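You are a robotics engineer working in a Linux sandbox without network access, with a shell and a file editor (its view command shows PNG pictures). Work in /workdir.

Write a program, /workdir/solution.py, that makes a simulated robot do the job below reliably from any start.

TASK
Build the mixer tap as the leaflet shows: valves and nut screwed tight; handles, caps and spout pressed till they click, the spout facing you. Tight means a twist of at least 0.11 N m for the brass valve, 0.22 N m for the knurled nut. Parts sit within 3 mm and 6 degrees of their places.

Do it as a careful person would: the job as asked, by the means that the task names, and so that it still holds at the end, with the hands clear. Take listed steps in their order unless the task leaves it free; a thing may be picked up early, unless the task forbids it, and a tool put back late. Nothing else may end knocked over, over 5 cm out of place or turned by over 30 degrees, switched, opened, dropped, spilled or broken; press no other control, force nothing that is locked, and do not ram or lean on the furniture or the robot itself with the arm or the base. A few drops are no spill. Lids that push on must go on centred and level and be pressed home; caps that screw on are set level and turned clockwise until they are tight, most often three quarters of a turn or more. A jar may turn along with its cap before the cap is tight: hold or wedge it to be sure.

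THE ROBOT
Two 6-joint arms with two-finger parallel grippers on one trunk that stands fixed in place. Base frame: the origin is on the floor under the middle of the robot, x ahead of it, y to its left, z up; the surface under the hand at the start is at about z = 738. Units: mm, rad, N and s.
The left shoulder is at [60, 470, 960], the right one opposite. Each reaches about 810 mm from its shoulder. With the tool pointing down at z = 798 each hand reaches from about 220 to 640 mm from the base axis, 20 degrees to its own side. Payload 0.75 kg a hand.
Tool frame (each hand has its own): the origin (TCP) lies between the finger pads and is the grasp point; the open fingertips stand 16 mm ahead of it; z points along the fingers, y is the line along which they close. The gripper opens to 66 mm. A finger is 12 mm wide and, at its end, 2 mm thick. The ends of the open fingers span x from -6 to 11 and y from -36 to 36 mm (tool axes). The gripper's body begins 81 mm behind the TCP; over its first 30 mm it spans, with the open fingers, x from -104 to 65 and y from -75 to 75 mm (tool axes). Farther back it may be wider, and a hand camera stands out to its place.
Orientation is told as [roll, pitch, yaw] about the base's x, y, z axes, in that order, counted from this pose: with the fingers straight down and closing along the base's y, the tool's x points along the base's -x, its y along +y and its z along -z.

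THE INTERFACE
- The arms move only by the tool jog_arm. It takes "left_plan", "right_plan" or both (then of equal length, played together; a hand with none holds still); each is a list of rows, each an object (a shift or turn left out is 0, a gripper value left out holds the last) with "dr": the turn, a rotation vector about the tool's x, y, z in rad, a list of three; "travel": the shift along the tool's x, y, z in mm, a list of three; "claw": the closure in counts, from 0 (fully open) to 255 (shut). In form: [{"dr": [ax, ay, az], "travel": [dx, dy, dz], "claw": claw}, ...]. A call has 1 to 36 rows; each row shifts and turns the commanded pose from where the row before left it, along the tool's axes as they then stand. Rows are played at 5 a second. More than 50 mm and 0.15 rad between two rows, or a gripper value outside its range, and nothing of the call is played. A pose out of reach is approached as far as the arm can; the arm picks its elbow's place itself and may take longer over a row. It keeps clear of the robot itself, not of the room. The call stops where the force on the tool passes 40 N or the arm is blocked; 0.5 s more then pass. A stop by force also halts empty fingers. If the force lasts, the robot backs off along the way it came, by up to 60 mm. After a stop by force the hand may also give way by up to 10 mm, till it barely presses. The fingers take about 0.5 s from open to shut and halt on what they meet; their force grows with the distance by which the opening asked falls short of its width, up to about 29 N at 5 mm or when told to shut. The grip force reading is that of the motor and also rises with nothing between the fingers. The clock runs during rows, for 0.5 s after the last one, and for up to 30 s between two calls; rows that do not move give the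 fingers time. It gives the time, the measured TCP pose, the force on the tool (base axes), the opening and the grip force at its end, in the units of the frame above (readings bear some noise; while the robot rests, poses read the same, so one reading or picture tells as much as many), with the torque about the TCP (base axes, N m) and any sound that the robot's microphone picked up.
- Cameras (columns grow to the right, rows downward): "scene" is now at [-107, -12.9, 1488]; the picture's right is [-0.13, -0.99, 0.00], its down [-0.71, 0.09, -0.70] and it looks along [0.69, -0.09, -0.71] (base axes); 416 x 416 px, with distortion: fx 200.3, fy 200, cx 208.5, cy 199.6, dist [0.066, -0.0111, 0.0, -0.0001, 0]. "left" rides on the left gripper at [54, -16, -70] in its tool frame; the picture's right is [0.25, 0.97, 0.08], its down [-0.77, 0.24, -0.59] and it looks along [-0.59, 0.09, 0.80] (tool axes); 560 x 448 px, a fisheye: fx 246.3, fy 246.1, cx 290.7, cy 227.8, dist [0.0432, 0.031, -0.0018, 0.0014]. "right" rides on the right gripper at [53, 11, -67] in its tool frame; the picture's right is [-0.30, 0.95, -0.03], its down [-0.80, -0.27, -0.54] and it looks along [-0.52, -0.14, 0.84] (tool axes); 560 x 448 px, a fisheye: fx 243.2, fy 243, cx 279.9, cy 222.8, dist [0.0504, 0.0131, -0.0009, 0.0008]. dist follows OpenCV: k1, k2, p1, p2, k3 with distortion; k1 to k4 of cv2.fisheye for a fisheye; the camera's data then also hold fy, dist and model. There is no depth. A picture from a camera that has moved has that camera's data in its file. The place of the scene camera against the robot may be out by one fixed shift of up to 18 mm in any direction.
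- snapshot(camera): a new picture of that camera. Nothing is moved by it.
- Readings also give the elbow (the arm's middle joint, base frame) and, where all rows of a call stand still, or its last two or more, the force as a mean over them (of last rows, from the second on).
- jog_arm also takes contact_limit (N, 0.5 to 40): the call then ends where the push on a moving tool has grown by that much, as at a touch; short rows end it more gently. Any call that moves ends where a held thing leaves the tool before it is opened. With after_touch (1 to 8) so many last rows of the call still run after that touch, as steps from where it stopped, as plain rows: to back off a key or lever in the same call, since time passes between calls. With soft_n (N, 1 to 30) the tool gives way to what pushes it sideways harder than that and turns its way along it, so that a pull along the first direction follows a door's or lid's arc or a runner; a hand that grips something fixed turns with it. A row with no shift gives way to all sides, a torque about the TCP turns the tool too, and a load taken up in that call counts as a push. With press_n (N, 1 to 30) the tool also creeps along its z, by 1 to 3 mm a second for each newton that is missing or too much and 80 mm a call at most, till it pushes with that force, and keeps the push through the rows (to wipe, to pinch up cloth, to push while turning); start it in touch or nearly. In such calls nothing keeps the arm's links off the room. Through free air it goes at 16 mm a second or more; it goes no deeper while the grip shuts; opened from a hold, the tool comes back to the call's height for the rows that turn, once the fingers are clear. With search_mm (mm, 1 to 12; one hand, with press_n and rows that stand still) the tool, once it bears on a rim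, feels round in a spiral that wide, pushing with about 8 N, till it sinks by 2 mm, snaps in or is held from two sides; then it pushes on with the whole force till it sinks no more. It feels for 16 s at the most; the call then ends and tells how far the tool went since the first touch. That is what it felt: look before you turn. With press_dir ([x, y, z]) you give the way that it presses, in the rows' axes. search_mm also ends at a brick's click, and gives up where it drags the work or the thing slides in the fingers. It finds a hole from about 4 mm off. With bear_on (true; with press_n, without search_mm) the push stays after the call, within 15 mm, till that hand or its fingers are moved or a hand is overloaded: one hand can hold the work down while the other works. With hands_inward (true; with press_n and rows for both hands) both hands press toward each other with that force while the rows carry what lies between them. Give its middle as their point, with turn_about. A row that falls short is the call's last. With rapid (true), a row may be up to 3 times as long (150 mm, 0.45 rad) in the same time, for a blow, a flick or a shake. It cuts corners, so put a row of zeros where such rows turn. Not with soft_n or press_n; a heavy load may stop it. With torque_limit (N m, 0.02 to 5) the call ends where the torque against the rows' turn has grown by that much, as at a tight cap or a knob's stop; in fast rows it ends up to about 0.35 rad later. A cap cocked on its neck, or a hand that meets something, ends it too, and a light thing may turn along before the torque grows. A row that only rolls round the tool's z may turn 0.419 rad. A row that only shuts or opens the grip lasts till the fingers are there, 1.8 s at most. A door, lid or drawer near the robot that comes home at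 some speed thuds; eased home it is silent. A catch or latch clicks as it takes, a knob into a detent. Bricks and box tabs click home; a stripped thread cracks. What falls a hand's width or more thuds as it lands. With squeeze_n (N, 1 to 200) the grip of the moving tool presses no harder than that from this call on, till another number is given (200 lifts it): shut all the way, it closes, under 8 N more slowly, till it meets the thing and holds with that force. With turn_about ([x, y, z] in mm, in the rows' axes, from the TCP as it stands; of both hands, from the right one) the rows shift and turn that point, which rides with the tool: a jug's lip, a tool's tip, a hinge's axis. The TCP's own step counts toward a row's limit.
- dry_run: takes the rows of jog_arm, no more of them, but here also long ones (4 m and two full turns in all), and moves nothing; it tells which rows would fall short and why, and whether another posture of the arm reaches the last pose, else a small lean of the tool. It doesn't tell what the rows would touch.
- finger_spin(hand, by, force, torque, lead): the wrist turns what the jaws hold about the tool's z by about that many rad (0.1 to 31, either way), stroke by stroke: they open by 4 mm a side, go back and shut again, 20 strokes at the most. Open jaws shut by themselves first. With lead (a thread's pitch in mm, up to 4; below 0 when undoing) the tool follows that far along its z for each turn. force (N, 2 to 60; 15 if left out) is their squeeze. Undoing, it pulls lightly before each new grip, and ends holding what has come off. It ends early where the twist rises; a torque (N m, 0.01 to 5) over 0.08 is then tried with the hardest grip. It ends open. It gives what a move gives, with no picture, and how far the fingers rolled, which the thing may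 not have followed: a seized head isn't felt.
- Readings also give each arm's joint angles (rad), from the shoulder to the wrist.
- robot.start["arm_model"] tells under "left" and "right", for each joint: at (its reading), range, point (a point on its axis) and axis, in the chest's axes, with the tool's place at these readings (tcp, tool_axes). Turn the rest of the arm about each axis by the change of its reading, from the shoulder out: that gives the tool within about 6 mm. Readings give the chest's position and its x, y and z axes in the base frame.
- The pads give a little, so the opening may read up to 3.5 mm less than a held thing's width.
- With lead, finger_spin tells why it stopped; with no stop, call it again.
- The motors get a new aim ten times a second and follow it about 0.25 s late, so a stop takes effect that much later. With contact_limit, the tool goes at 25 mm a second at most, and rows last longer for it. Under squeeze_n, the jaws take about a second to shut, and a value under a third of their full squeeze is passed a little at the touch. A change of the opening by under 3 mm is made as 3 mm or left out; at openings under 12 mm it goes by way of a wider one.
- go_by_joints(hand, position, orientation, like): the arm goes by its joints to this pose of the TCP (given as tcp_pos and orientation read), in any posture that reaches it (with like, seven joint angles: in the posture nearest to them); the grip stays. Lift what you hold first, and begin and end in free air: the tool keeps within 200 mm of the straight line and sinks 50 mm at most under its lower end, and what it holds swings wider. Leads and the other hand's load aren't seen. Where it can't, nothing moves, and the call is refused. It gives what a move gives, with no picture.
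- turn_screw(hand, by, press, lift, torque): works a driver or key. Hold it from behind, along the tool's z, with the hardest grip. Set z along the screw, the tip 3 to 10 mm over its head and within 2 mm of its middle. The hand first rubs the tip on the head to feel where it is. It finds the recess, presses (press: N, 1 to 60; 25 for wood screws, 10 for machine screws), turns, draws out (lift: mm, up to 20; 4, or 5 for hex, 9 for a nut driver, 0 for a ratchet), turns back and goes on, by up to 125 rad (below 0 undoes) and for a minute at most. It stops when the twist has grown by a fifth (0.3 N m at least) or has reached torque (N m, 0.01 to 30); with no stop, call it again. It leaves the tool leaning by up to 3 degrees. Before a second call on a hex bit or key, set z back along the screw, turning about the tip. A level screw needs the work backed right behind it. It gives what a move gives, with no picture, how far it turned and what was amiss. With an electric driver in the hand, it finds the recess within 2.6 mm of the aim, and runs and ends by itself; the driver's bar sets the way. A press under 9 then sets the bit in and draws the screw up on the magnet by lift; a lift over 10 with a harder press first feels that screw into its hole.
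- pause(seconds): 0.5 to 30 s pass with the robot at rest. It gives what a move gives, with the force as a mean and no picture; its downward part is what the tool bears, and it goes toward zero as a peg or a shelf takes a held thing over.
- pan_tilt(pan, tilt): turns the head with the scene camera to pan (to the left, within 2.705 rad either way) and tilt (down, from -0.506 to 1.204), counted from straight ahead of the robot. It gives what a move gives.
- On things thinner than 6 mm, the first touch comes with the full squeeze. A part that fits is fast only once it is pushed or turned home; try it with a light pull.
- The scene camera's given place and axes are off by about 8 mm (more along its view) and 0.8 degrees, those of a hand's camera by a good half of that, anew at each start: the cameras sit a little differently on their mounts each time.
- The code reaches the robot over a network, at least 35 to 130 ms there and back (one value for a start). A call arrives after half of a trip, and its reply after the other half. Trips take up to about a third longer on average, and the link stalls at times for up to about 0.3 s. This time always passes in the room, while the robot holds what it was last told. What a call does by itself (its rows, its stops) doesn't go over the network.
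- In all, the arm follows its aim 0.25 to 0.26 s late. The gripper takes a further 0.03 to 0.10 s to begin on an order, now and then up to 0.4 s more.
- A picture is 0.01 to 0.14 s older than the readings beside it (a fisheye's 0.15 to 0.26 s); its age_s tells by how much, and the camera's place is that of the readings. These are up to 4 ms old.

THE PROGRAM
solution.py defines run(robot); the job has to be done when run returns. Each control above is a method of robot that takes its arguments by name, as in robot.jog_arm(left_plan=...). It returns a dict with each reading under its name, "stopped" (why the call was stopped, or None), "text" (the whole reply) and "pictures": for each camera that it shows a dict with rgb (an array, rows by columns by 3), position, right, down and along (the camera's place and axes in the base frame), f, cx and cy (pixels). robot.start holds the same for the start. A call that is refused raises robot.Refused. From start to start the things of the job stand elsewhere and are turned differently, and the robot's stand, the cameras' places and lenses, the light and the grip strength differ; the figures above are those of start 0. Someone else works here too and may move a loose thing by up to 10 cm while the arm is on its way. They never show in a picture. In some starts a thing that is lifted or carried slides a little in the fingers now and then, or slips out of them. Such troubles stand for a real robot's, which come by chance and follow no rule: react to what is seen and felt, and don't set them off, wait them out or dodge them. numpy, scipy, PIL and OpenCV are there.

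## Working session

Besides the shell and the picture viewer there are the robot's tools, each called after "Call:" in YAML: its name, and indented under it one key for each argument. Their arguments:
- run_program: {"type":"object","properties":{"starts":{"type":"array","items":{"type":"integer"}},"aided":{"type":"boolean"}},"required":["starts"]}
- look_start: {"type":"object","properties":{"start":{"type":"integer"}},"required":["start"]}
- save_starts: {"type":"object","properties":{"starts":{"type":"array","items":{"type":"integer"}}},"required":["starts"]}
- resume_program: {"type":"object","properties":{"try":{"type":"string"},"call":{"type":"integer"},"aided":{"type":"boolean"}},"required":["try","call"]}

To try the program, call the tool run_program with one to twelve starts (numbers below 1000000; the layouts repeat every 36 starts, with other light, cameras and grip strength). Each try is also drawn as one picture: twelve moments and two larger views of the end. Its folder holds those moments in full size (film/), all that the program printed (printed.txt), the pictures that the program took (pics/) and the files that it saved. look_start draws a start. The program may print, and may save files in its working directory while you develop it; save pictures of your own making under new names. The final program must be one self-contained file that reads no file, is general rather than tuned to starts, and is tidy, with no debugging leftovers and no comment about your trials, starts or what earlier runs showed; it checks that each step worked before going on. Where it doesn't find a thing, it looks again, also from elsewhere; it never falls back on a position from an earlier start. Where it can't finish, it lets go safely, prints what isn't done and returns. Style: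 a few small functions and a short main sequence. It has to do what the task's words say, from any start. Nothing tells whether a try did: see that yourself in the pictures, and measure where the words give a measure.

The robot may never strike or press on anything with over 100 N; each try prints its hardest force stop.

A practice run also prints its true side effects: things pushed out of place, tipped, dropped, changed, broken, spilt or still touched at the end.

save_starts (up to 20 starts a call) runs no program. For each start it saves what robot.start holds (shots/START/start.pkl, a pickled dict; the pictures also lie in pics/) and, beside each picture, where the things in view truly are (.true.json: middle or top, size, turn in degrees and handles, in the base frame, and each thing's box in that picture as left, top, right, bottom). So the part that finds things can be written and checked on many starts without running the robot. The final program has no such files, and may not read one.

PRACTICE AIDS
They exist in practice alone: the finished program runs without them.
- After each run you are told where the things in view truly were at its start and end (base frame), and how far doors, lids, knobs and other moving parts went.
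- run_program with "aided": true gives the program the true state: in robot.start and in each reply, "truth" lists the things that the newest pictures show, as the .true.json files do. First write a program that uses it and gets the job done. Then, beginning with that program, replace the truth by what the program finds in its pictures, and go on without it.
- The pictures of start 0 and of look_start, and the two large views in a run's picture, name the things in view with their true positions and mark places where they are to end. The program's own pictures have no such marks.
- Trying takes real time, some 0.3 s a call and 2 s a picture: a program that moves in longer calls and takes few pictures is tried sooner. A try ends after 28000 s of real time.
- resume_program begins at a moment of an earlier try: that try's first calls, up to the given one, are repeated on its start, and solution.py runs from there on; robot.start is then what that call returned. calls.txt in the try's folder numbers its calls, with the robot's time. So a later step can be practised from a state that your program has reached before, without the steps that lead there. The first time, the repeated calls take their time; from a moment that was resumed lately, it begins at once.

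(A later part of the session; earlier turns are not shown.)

```bash
cd /workdir && cat src/f_finding.py src/g_handling.py dev/lab.py dev/see.py dev/build.py solution.py
```

```text
# ---------------------------------------------------------------- finding the parts

def fit_part(world, kind, frame, views, sigmas, others=Shape()):
    """A fit of a part's turn (about its middle) and shift, and the pose for its result."""
    middle = at(*apply(frame, (0, 0, KINDS[kind].pinch * world.scale)))
    size, about, cameras = scaled(world.scale), inv(middle) @ frame, [inv(view.frame) for view in views]

    def placed(x):
        return middle @ pose(x) @ about

    outlines = [(view, view.outline(SHAPES[kind], frame @ size, others)) for view in views]
    return Fit(outlines, lambda x: cameras @ (placed(x) @ size), np.zeros(6), spread_of(sigmas)), placed


def refit(world, part, views, shift):
    """Bring a part's pose up to date; tells how well it matches."""
    turn = 0.001 if KINDS[part.kind].sides == 24 else 0.03 + shift / 40
    for spread in (shift, 1):
        fit, placed = fit_part(world, part.kind, part.frame, views, (0.01, 0.01, turn, spread, spread, 0.4),
                               world.solids(part))
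        fit = fit.search(3000, 3, 1.5)
        part.frame = placed(fit.x)
    return fit.support


def refit_hold(world, arm, view):
    """See how the held part sits in the fingers; tells how well it matches."""
    own = View(view.lens)
    own.frame = arm.mount
    own.cover = join(FINGER_SOLID.moved(frame @ at(dx, 0, 0.5))
                     for frame in finger_frames(arm.width) for dx in (-1, 1))
    fit, placed = fit_part(world, arm.held.kind, arm.hold, [own], (0.015, 0.06, 0.03, 2, 0.5, 1.5))
    fit = fit.search(3000, 3)
    arm.hold = placed(fit.x)
    return fit.support


def calibrate(world, arm):
    """Tie the commanded pose to the readings, and find the hand camera's true seat."""
    arm.jog([{"travel": [0, 0, -4]}] * 8, contact_limit=0.5)
    arm.move(world.home(arm), 35)
    views, widths = [], []
    for width in (20, 50, WIDEST):
        arm.open(width)
        views.append(arm.view())
        widths.append(arm.width)
    arm.mount, support = fit_mount(views, widths, arm.mount)
    return support


def viewpoint(world, arm, target, distance, bearing):
    """A free pose from which the hand's camera sees the target, from about this bearing."""
    obstacles, points = world.obstacles(), world.load_points(arm)
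    ahead = np.arctan2(*(target - arm.shoulder)[1::-1])
    choices = product((0, 30, 60, 100, 150), (0, 0.25, 0.5), np.arange(-6, 7) * 0.3)
    for more, lean, turn in sorted(choices, key=lambda c: c[0] / 60 + 2 * c[1] + abs(c[2] - bearing)):
        tool = at(*target) @ rz(ahead + turn) @ ry(-lean) @ DOWN @ at(distance / 8 - 15, 0, -distance - more)
        if arm.reaches(tool) and obstacles.distance(apply(tool, points)).min() > 25 and world.route(arm, tool):
            return tool
    return None


def survey(world):
    """Pictures of the whole board from both hands."""
    views = []
    for arm in world.arms:
        for x, y, bearing in ((0, -40, 0), (60, 70, 0.6), (190, -70, -0.4), (200, 60, 0.5), (330, 40, 1.0),
                              (380, -60, 0)):
            tool = viewpoint(world, arm, apply(world.board, (-arm.sign * x, y, 0)), 150, arm.sign * bearing)
            if tool is not None:
                world.travel(arm, tool)
                view = arm.view()
                if world.locate(arm, view, arm.angles, arm.width, wide=True):
                    views.append(view)
        world.travel(arm, world.home(arm))
    return views
# ---------------------------------------------------------------- picking and placing

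@dataclass
class Kind:
    """width and pinch: where the fingers hold it; sides, phase: the directions they may close in;
    level: the height of its foot on the tap; entry: how far above that it first meets the tap."""
    width: float
    pinch: float
    sides: int
    phase: float
    level: float
    entry: float


KINDS = {
    "ring": Kind(45.4, 6.5, 24, 0, 50, 11),
    "valve": Kind(25.4, 18.5, 6, pi / 6, 57, 4),
    "cover": Kind(37, 17, 24, 0, 59, 45),
    "bush": Kind(32, 26, 24, 0, 65, 20),
    "nut": Kind(42.6, 13, 24, 0, 78, 15),
    "handle": Kind(24, 20, 4, pi / 4, 89, 15),
    "cap": Kind(20.6, 11, 24, 0, 110, 4.5),
    "spout": Kind(19, 115, 2, pi / 2, 70.5, 25),
}
PINCH = (1, 0, 11)
LEANS = np.radians(np.arange(-165, 181, 15))


def grasp(world, kind, turn, lean):
    """The tool's pose in the frame of the part that it holds."""
    return world.at(0, 0, KINDS[kind].pinch) @ rz(turn) @ ry(lean) @ DOWN @ inv(at(*PINCH))


def strain(arm, tool, points, obstacles):
    """How awkward a pose is for an arm; infinite if it is out of reach or not free."""
    if tool[2, 2] > -0.45 or not (arm.reaches(tool) and arm.reaches(at(0, 0, 35) @ tool)):
        return np.inf
    placed, margin = apply(tool, points), (-points[:, 2] / 14).clip(0, 6)
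    if (obstacles.distance(placed, 12) - margin).min() < 0:
        return np.inf
    gap = (obstacles.distance(placed + (0, 0, 5), 12) - margin).min()
    q = arm.inverse(tool)
    return (max(0, 5 - gap) ** 2 / 4 + 12 * (1 + tool[2, 2]) + 0.1 * q[5] ** 2 + 0.2 * q[3] ** 2
            + 6 * max(0, 0.8 - q[2]) + 6 * max(0, 0.55 - q[4]))


def holds(world, arm, part, frame, free_turn=False):
    """For each lean with which the arm can hold the part there: the strain and the grasp."""
    kind = KINDS[part.kind]
    sides = 24 if free_turn else kind.sides
    obstacles, points = world.obstacles(part), hand_points(kind.width * world.scale + 10)
    found = {}
    for lean in LEANS:
        grasps = [grasp(world, part.kind, kind.phase + 2 * pi * i / sides, lean) for i in range(sides)]
        strains = [strain(arm, frame @ g, points, obstacles) for g in grasps]
        if min(strains) < np.inf:
            found[lean] = min(strains), grasps[np.argmin(strains)]
    return found


def carry_plan(starts, ends):
    """The easiest (strain, arm, grasp) among holds that suit both ends of a carry."""
    plans = [(start[lean][0] + 2 * ends[arm][lean][0], arm, start[lean][1])
             for arm, start in starts.items() for lean in start if lean in ends[arm]]
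    return min(plans, key=lambda plan: plan[0], default=(np.inf, None, None))


def engage(world, arm):
    """Send the other arm out of this one's way."""
    for other in world.arms:
        if other is not arm and norm((other.tool - world.home(other))[:3, 3]) > 60:
            world.travel(other, world.home(other))


def pick(world, arm, part, grip):
    kind = KINDS[part.kind]
    engage(world, arm)
    arm.open()
    world.travel(arm, part.frame @ grip @ at(0, 0, -50))
    refit(world, part, [world.look(arm)], 5)
    arm.move(part.frame @ grip @ at(0, 0, -25))
    refit(world, part, [world.look(arm)], 2)
    arm.open(kind.width * world.scale + 10)
    arm.settle(part.frame @ grip @ at(0, 0, -20), 1)
    arm.move(part.frame @ grip @ at(0, 0, -2), 5)
    arm.settle(part.frame @ grip, 0.7)
    arm.shut()
    hold = inv(arm.tool) @ part.frame
    arm.held, arm.hold, part.seat = part, at(0, -apply(hold, (0, 0, kind.pinch * world.scale))[1], 0) @ hold, None
    arm.move(at(0, 0, 35) @ arm.tool)


def best_turn(world, arm, frame, sides=24):
    """The frame, turned about its axis so that the held part is easiest to bring there."""
    obstacles, points = world.obstacles(arm.held), hand_points(arm.width + 10)
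    turns = [rz(2 * pi * i / sides) for i in range(sides)]
    strains = [strain(arm, frame @ turn @ inv(arm.hold), points, obstacles) for turn in turns]
    if min(strains) == np.inf:
        raise Failed("the part can't be set down as it is held")
    return turns[np.argmin(strains)]


def release(world, arm):
    part, arm.held = arm.held, None
    part.frame = arm.tool @ arm.hold
    arm.open(arm.width + 12)
    arm.move(arm.tool @ at(0, 0, -40))
import sys,pickle,os,time
import tap
from tap import *
np.set_printoptions(precision=1,suppress=True,linewidth=190)
NAME={'trim ring':'ring','nylon bush':'bush','knurled nut':'nut','valve cover':'cover','red cap':'cap','blue cap':'cap','cross handle':'handle','brass valve':'valve','curved spout':'spout'}
HT={'ring':9,'bush':28,'nut':24.5,'cover':28,'cap':15,'handle':25,'valve':54}
OUT=None
def P(*a):
    global OUT
    if OUT is None: OUT=open('out.txt','w')
    print(f'[{Rob.n}]',*[round(float(x),2) if isinstance(x,(float,np.floating)) else x for x in a],file=OUT,flush=True)
class Rob:
    n=0;truth=[];last=None;t=0
    def __init__(s,robot,n=0): s.r=robot;s.start=robot.start;s.Refused=robot.Refused;Rob.n=n;Rob.truth=robot.start.get('truth',[]);s.seen=list(Rob.truth)
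    def __getattr__(s,name):
        def call(**kw):
            r=getattr(s.r,name)(**kw);Rob.n+=1;Rob.last=r;Rob.t=r.get('t',Rob.t)
            if 'truth' in r: Rob.truth=r['truth'];s.seen+=r['truth']
            extra=[l for l in r['text'].split('\n') if not l.startswith(('t:','left_','right_','chest','head','left joints','right joints','stops so far','truth'))] if name!='snapshot' else []
            if extra: P('   >>',name,' / '.join(extra)[:330])
            return r
        return call
LOOKS=[]
def watch(w):
    loc=World.locate
    def locate(self,arm,view,*a,**k):
        ok=loc(self,arm,view,*a,**k)
        if not ok: P('   locate failed',view.fit.support)
        return ok
    World.locate=locate
def keep(w,tag):
    r=w.robot;w.robot=None
    for a in w.arms: a.robot=None
    pickle.dump((Rob.n,w),open(f'state_{tag}.pkl','wb'));w.robot=r
    for a in w.arms: a.robot=r
    P('STATE',tag,'t',Rob.t)
def restore(robot,path):
    n,w=pickle.load(open(path,'rb'));w.robot=Rob(robot,n)
    for a in w.arms: a.robot=w.robot
    return w
def true_parts(w):
    seen=w.robot.seen;b=[t for t in seen if t['name']=='tap parts board'][-1];off=w.board[:3,3]-[*b['centre'][:2],b['foot_top_z'][0]+12*w.scale];out=[]
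    for t in seen[::-1]:
        k=NAME.get(t['name'])
        if not k: continue
        if k=='spout': F=w.board@w.at(345,20.5,5.5)@rx(.05)
        else: F=at(*(t['centre']+off))@rz(np.radians(t['yaw']))@rx(np.radians(t['tilt']))@w.at(0,0,-HT[k]/2)
        same=[p for p in out if p.kind==k]
        if len(same)<(1 if k in('bush','nut','spout') else 2) and all(norm((p.frame-F)[:3,3])>15 for p in same): out.append(Part(k,F));out[-1].name=t['name']
    return out
def rel(name,near=None):
    """truth of a thing in the body's frame"""
    b=[t for t in Rob.truth if t['name']=='tap body']
    if not b: return 'nobody'
    b=b[0];B=inv(at(*b['centre'][:2],b['foot_top_z'][0])@rz(np.radians(b['yaw'])));s=b['size'][0]/260
    L=[(apply(B,[*t['centre'][:2],t['foot_top_z'][0]])/s,t['yaw']-b['yaw'],t['tilt']) for t in Rob.truth if NAME.get(t['name'])==name]
    if near is not None: L=sorted(L,key=lambda l:norm(l[0][:2]-[near,0]))[:1]
    return ' '.join(f'{l[0]} yaw{l[1]} tilt{l[2]}' for l in L)+f" body{b['centre'][:2]}{b['yaw']}"
def show(M): return np.r_[M[:3,3],np.degrees(turn_of(M))]
def begin(robot):
    w=World(Rob(robot));watch(w)
    for a in w.arms: P('mount',calibrate(w,a))
    P('overview',w.overview(),w.state[12:]);w.parts=[Part('spout',w.board@w.at(345,20.5,5.5))]
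    V=survey(w);P('survey',len(V),[round(v.fit.support,2) for v in V],w.state[12:]);w.parts=true_parts(w);keep(w,'survey');return w
import json,glob,pickle
from tap import *;from plot import grid,panel
np.set_printoptions(precision=2,suppress=True,linewidth=190)
def pic(run,call):
    """picture taken at (or last before) this call"""
    calls=[l.split() for l in open(f'{run}/calls.txt') if l[0].isdigit()];later=sum(int(c[0])>call and c[-1]=='snapshot' for c in calls)
    F=sorted(glob.glob(f'{run}/pics/*.png'),key=lambda f:int(f.split('/')[-1].split('_')[0]));f=F[-1-later]
    p=json.load(open(f[:-3]+'json'));p['rgb']=cv2.imread(f)[...,::-1].copy();p['file']=f;return p
def crop(v,target,half=40,n=400,pts=(),up=(0,0,1)):
    d=np.array(target)-v.eye;L=norm(d);z=d/L;x=np.cross(z,up);x/=norm(x);y=np.cross(z,x)
    g=(np.arange(n)+.5)/n*2*half-half;Q=np.array(target)+g[None,:,None]*x+g[:,None,None]*y
    im=sample(v.lens['rgb'],v.project(apply(inv(v.frame),Q)),cv2.INTER_CUBIC)[...,::-1]
    im=np.clip(im*(225/np.percentile(v.lens['rgb'],97)),0,255).astype('u1').copy()
    for k,Pt in enumerate(pts):
        u=np.reshape(Pt,(-1,3))-v.eye;u=u/(u@z)[:,None]*L
        for a in (np.c_[u@x,u@y]+half)/(2*half)*n-.5:
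            if np.abs(a).max()<3000: cv2.circle(im,tuple(np.round(a*4).astype(int)),4,[(0,255,0),(0,0,255),(255,0,255),(255,255,0)][k%4],-1,cv2.LINE_AA,2)
    return im
def label(im,t): cv2.putText(im,str(t),(3,13),0,.42,(0,0,0),3);cv2.putText(im,str(t),(3,13),0,.42,(0,255,255),1,cv2.LINE_AA);return im
def dots(w,v,kind,F,others=Shape()):
    M=F@scaled(w.scale);return apply(M,v.outline(SHAPES[kind],M,others)[:,0])
def state(run,tag):
    n,w=pickle.load(open(f'{run}/state_{tag}.pkl','rb'));p=pic(run,n);v=View(p);a=[a for a in w.arms if a.side in p['file'][-12:]][0];v.frame=a.tool@a.mount;return w,a,v
import glob,sys
src='\n\n'.join(open(f).read() for f in sorted(glob.glob('/workdir/src/*.py')))
open('/workdir/dev/tap.py','w').write(src)
if 'final' in sys.argv: open('/workdir/solution.py','w').write(src)
import sys;sys.path.insert(0,'/workdir/dev')
from lab import *
def run(robot):
    w=restore(robot,'/workdir/runs/009_start25/state_survey.pkl');arm=w.arms[0]
    G=w.body@w.at(0,0,30)@rz(0)@DOWN@at(-2,0,-16);P(arm.inverse(G))
    w.travel(arm,G@at(0,0,-70));L=[]
    for j in (0,4,3,2):
        for d in [1]*16+[-1]*12:
            a=arm.aim.copy();a[j]+=d*(.0006 if j==0 else .0012);arm.jog(arm.rows_to(a)+[{'travel':[0,0,0]}]);L.append(np.r_[j,arm.aim,arm.angles,np.array(Rob.last['left_joint angles'])[[0,1,3,4,5,6]]*[-1,1,1,-1,1,-1],arm.tool[:3,3]])
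    np.save('L.npy',L)
    w.look(arm);G=w.body@w.at(0,0,30)@rz(0)@DOWN@at(-2,0,-16);arm.move(G@at(0,0,-25));arm.settle(G@at(0,0,-25),1);arm.move(G);arm.shut();P(arm.width,rel('body'))
    for a in (.2,.4,.6,.8):
        arm.move(G@rz(a),20,free=False);P(a,show(inv(G)@arm.tool),arm.width,arm.twist,arm.force,rel('body'))
    G=G@rz(.8)
    for d in (20,40,60):
        arm.move(at(d,0,0)@G,5,free=False);P(d,show(inv(G)@arm.tool),arm.width,arm.twist,arm.force,rel('body'))
    arm.follow([arm.joints],free=False);arm.open();arm.move(arm.tool@at(0,0,-70));w.look(arm);P(rel('body'))
```

```bash
cd /workdir && ls start0 start0/pics runs runs/009_start25 tmp | head -120; cat tmp/layouts.py; python tmp/layouts.py | head -50
```

```text
runs:
002_start1
005_start0
006_start0
006_start1
006_start2
006_start3
007_start0
007_start10
007_start16
007_start28
007_start3
007_start5
008_start4
008_start7
009_start25
009_start26
009_start29
009_start7
010_start26
011_start25
012_start25

runs/009_start25:
calls.txt
film
film.png
out.txt
pics
printed.txt
solution.py
state_bush0.pkl
state_bush0in.pkl
state_nut0.pkl
state_nut0in.pkl
state_ring-80.pkl
state_ring-80in.pkl
state_ring80.pkl
state_ring80in.pkl
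state_survey.pkl
state_valve-80.pkl
state_valve-80in.pkl
state_valve80.pkl
state_valve80in.pkl

start0:
pics

start0/pics:
000_left.json
000_left.png
000_right.json
000_right.png
000_scene.json
000_scene.png

tmp:
a.py
ba0.pkl
ba10.pkl
ba16.pkl
ba28.pkl
ba3.pkl
ba5.pkl
fing.py
fingers.pkl
k1.py
k2.py
k3.py
kin.pkl
lay0.png
lay1.png
layouts.py
list.py
m.png
m2.png
mont.py
mounts.pkl
r0.png
r1.png
w1.py
w2.py
w3.py
import json,sys,numpy as np,cv2
def things(s):
    seen={}
    for c in ['scene','right','left']:
        for t in json.load(open(f'/workdir/shots/{s}/pics/000_{c}.true.json'))['things']:
            seen[(t['name'],tuple(t['centre']))]=t
    return list(seen.values())
if __name__=='__main__':
    ims=[]
    col={'tap body':(60,60,60),'brass valve':(0,180,220),'cross handle':(200,0,200),'valve cover':(0,160,0),'nylon bush':(255,200,0),'knurled nut':(0,0,0),'trim ring':(128,128,128),'red cap':(0,0,255),'blue cap':(255,0,0),'curved spout':(100,100,0),'tap parts board':(100,160,200),'tap leaflet':(200,200,200)}
    for s in range(36):
        T=things(s); im=np.full((260,480,3),255,'u1')
        P=lambda p:(int(220-p[1]*0.42),int(330-p[0]*0.42))
        for sy in (470,-470): cv2.circle(im,P((60,sy)),int(585*.42),(220,220,255),1)
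        b=[t for t in T if t['name']=='tap parts board'][0]; y=np.radians(b['yaw']); Rb=np.array([[np.cos(y),-np.sin(y)],[np.sin(y),np.cos(y)]]); sc=b['size'][0]/747
        line=f"{s:2d} n={len(T)} board {b['centre'][:2]} z{b['foot_top_z'][0]} yaw{b['yaw']} s={sc:.3f} "
        for t in T:
            y=np.radians(t['yaw']);R=np.array([[np.cos(y),-np.sin(y)],[np.sin(y),np.cos(y)]]);c=np.array(t['centre'][:2]);sz=t['size']
            if t['name']=='brass valve': sz=[sz[0],sz[2]]
            if t['name'] in('tap body','brass valve','tap parts board','curved spout','tap leaflet'):
                pts=[P(c+R@(np.array(k)*sz[:2]/2)) for k in [(1,1),(1,-1),(-1,-1),(-1,1)]]
                cv2.polylines(im,[np.array(pts)],True,col[t['name']],1)
                if t['name']=='tap body': cv2.line(im,pts[1],pts[2],(0,0,255),2)
            else: cv2.circle(im,P(c),int(sz[0]*.21),col.get(t['name'],(0,255,255)),1)
            if t['name']=='tap body': line+=f"body {t['centre'][:2]} yaw{t['yaw']} "
            if (t['name'] not in('brass valve','curved spout') and t['tilt']>0) or (t['name']=='brass valve' and t['tilt']!=90) or t['name'] not in col: line+=f"[{t['name']} tilt {t['tilt']}] "
            elif t['foot_top_z'][0]<b['foot_top_z'][0]+4 and t['name'] not in('tap parts board','tap leaflet'): line+=f"({t['name']} off) "
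        print(line)
        cv2.putText(im,str(s),(5,20),0,0.7,(0,0,0),2);cv2.rectangle(im,(0,0),(479,259),(0,0,0))
        ims.append(im)
    for k in range(2):
        cv2.imwrite(f'/workdir/tmp/lay{k}.png',np.vstack([np.hstack(ims[k*18+i*3:k*18+i*3+3]) for i in range(6)]))
 0 n=15 board [485.0, -106.0] z738.0 yaw-97.0 s=1.000 body [472.0, -117.0] yaw-107.0 
 1 n=15 board [477.0, -124.0] z732.0 yaw-89.0 s=1.012 body [393.0, -131.0] yaw128.0 
 2 n=15 board [488.0, -67.0] z733.0 yaw-85.0 s=0.969 body [493.0, -51.0] yaw-140.0 [valve cover tilt 26] (cross handle off) 
 3 n=15 board [402.0, -87.0] z747.0 yaw-97.0 s=1.004 body [445.0, -196.0] yaw170.0 [tap body tilt 1] 
 4 n=16 board [450.0, -119.0] z731.0 yaw-84.0 s=0.996 body [463.0, -117.0] yaw-84.0 (cross handle off) 
 5 n=15 board [471.0, -29.0] z731.0 yaw-90.0 s=1.035 body [479.0, -28.0] yaw-84.0 (nylon bush off) 
 6 n=15 board [448.0, -85.0] z730.0 yaw-89.0 s=0.977 body [397.0, -80.0] yaw107.0 [cross handle tilt 11] 
 7 n=15 board [454.0, -36.0] z740.0 yaw-92.0 s=0.981 body [463.0, -40.0] yaw-92.0 (knurled nut off) 
 8 n=15 board [462.0, -109.0] z733.0 yaw-91.0 s=1.003 body [463.0, -92.0] yaw-87.0 [brass valve tilt 78] 
 9 n=15 board [470.0, -33.0] z741.0 yaw-86.0 s=0.969 body [499.0, -28.0] yaw110.0 [valve cover tilt 20] (nylon bush off) [brass valve tilt 81] [knurled nut tilt 18] 
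10 n=15 board [444.0, -100.0] z732.0 yaw-87.0 s=0.977 body [441.0, -176.0] yaw-172.0 
11 n=15 board [504.0, -91.0] z749.0 yaw-85.0 s=0.972 body [478.0, -148.0] yaw-9.0 (nylon bush off) 
12 n=15 board [475.0, -48.0] z743.0 yaw-94.0 s=0.965 body [405.0, -39.0] yaw-121.0 
13 n=16 board [380.0, 164.0] z735.0 yaw-92.0 s=0.975 body [381.0, 150.0] yaw-88.0 (nylon bush off) 
14 n=15 board [454.0, 27.0] z741.0 yaw-90.0 s=0.997 body [498.0, 9.0] yaw6.0 
15 n=15 board [430.0, 159.0] z739.0 yaw-96.0 s=1.007 body [439.0, 186.0] yaw-94.0 (cross handle off) 
16 n=16 board [420.0, -147.0] z737.0 yaw-96.0 s=1.016 body [401.0, -129.0] yaw180.0 [nylon bush tilt 80] (knurled nut off) 
17 n=15 board [471.0, 49.0] z749.0 yaw-93.0 s=0.973 body [530.0, 45.0] yaw63.0 [valve cover tilt 28] (cross handle off) 
18 n=14 board [440.0, -171.0] z747.0 yaw-90.0 s=1.009 body [435.0, -191.0] yaw-97.0 (knurled nut off) 
19 n=15 board [467.0, -71.0] z743.0 yaw-95.0 s=1.039 body [448.0, -83.0] yaw-109.0 (nylon bush off) 
20 n=15 board [433.0, -57.0] z741.0 yaw-87.0 s=1.005 body [440.0, -63.0] yaw-83.0 [knurled nut tilt 18] 
21 n=15 board [532.0, 28.0] z737.0 yaw-91.0 s=1.032 body [508.0, 55.0] yaw-4.0 
22 n=16 board [406.0, -114.0] z744.0 yaw-95.0 s=1.037 body [442.0, -102.0] yaw-175.0 
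23 n=15 board [404.0, -47.0] z737.0 yaw-86.0 s=1.012 body [402.0, -37.0] yaw-86.0 (cross handle off) [knurled nut tilt 26] 
24 n=15 board [455.0, -67.0] z736.0 yaw-94.0 s=0.967 body [448.0, 24.0] yaw-170.0 
25 n=16 board [426.0, -27.0] z732.0 yaw-93.0 s=1.036 body [393.0, -7.0] yaw-83.0 (nylon bush off) 
26 n=15 board [432.0, -42.0] z748.0 yaw-93.0 s=0.985 body [446.0, -45.0] yaw-98.0 (cross handle off) 
27 n=15 board [444.0, -76.0] z732.0 yaw-87.0 s=0.987 body [456.0, -66.0] yaw-106.0 [cross handle tilt 7] (knurled nut off) 
28 n=16 board [400.0, -139.0] z730.0 yaw-89.0 s=0.988 body [427.0, -179.0] yaw30.0 [nylon bush tilt 180] 
29 n=15 board [484.0, -27.0] z736.0 yaw-92.0 s=1.004 body [401.0, -27.0] yaw-101.0 
30 n=15 board [511.0, -95.0] z738.0 yaw-97.0 s=0.977 body [547.0, -82.0] yaw-169.0 
31 n=15 board [481.0, -106.0] z744.0 yaw-92.0 s=0.967 body [469.0, -109.0] yaw166.0 (knurled nut off) 
32 n=15 board [520.0, -38.0] z747.0 yaw-88.0 s=1.032 body [579.0, -61.0] yaw97.0 
33 n=15 board [471.0, 111.0] z731.0 yaw-85.0 s=1.024 body [513.0, 75.0] yaw5.0 
34 n=16 board [466.0, -125.0] z742.0 yaw-93.0 s=1.003 body [393.0, -151.0] yaw4.0 [tap body tilt 1] 
35 n=15 board [421.0, -24.0] z744.0 yaw-95.0 s=1.008 body [367.0, -50.0] yaw176.0 [tap body tilt 1] (knurled nut off) 
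```

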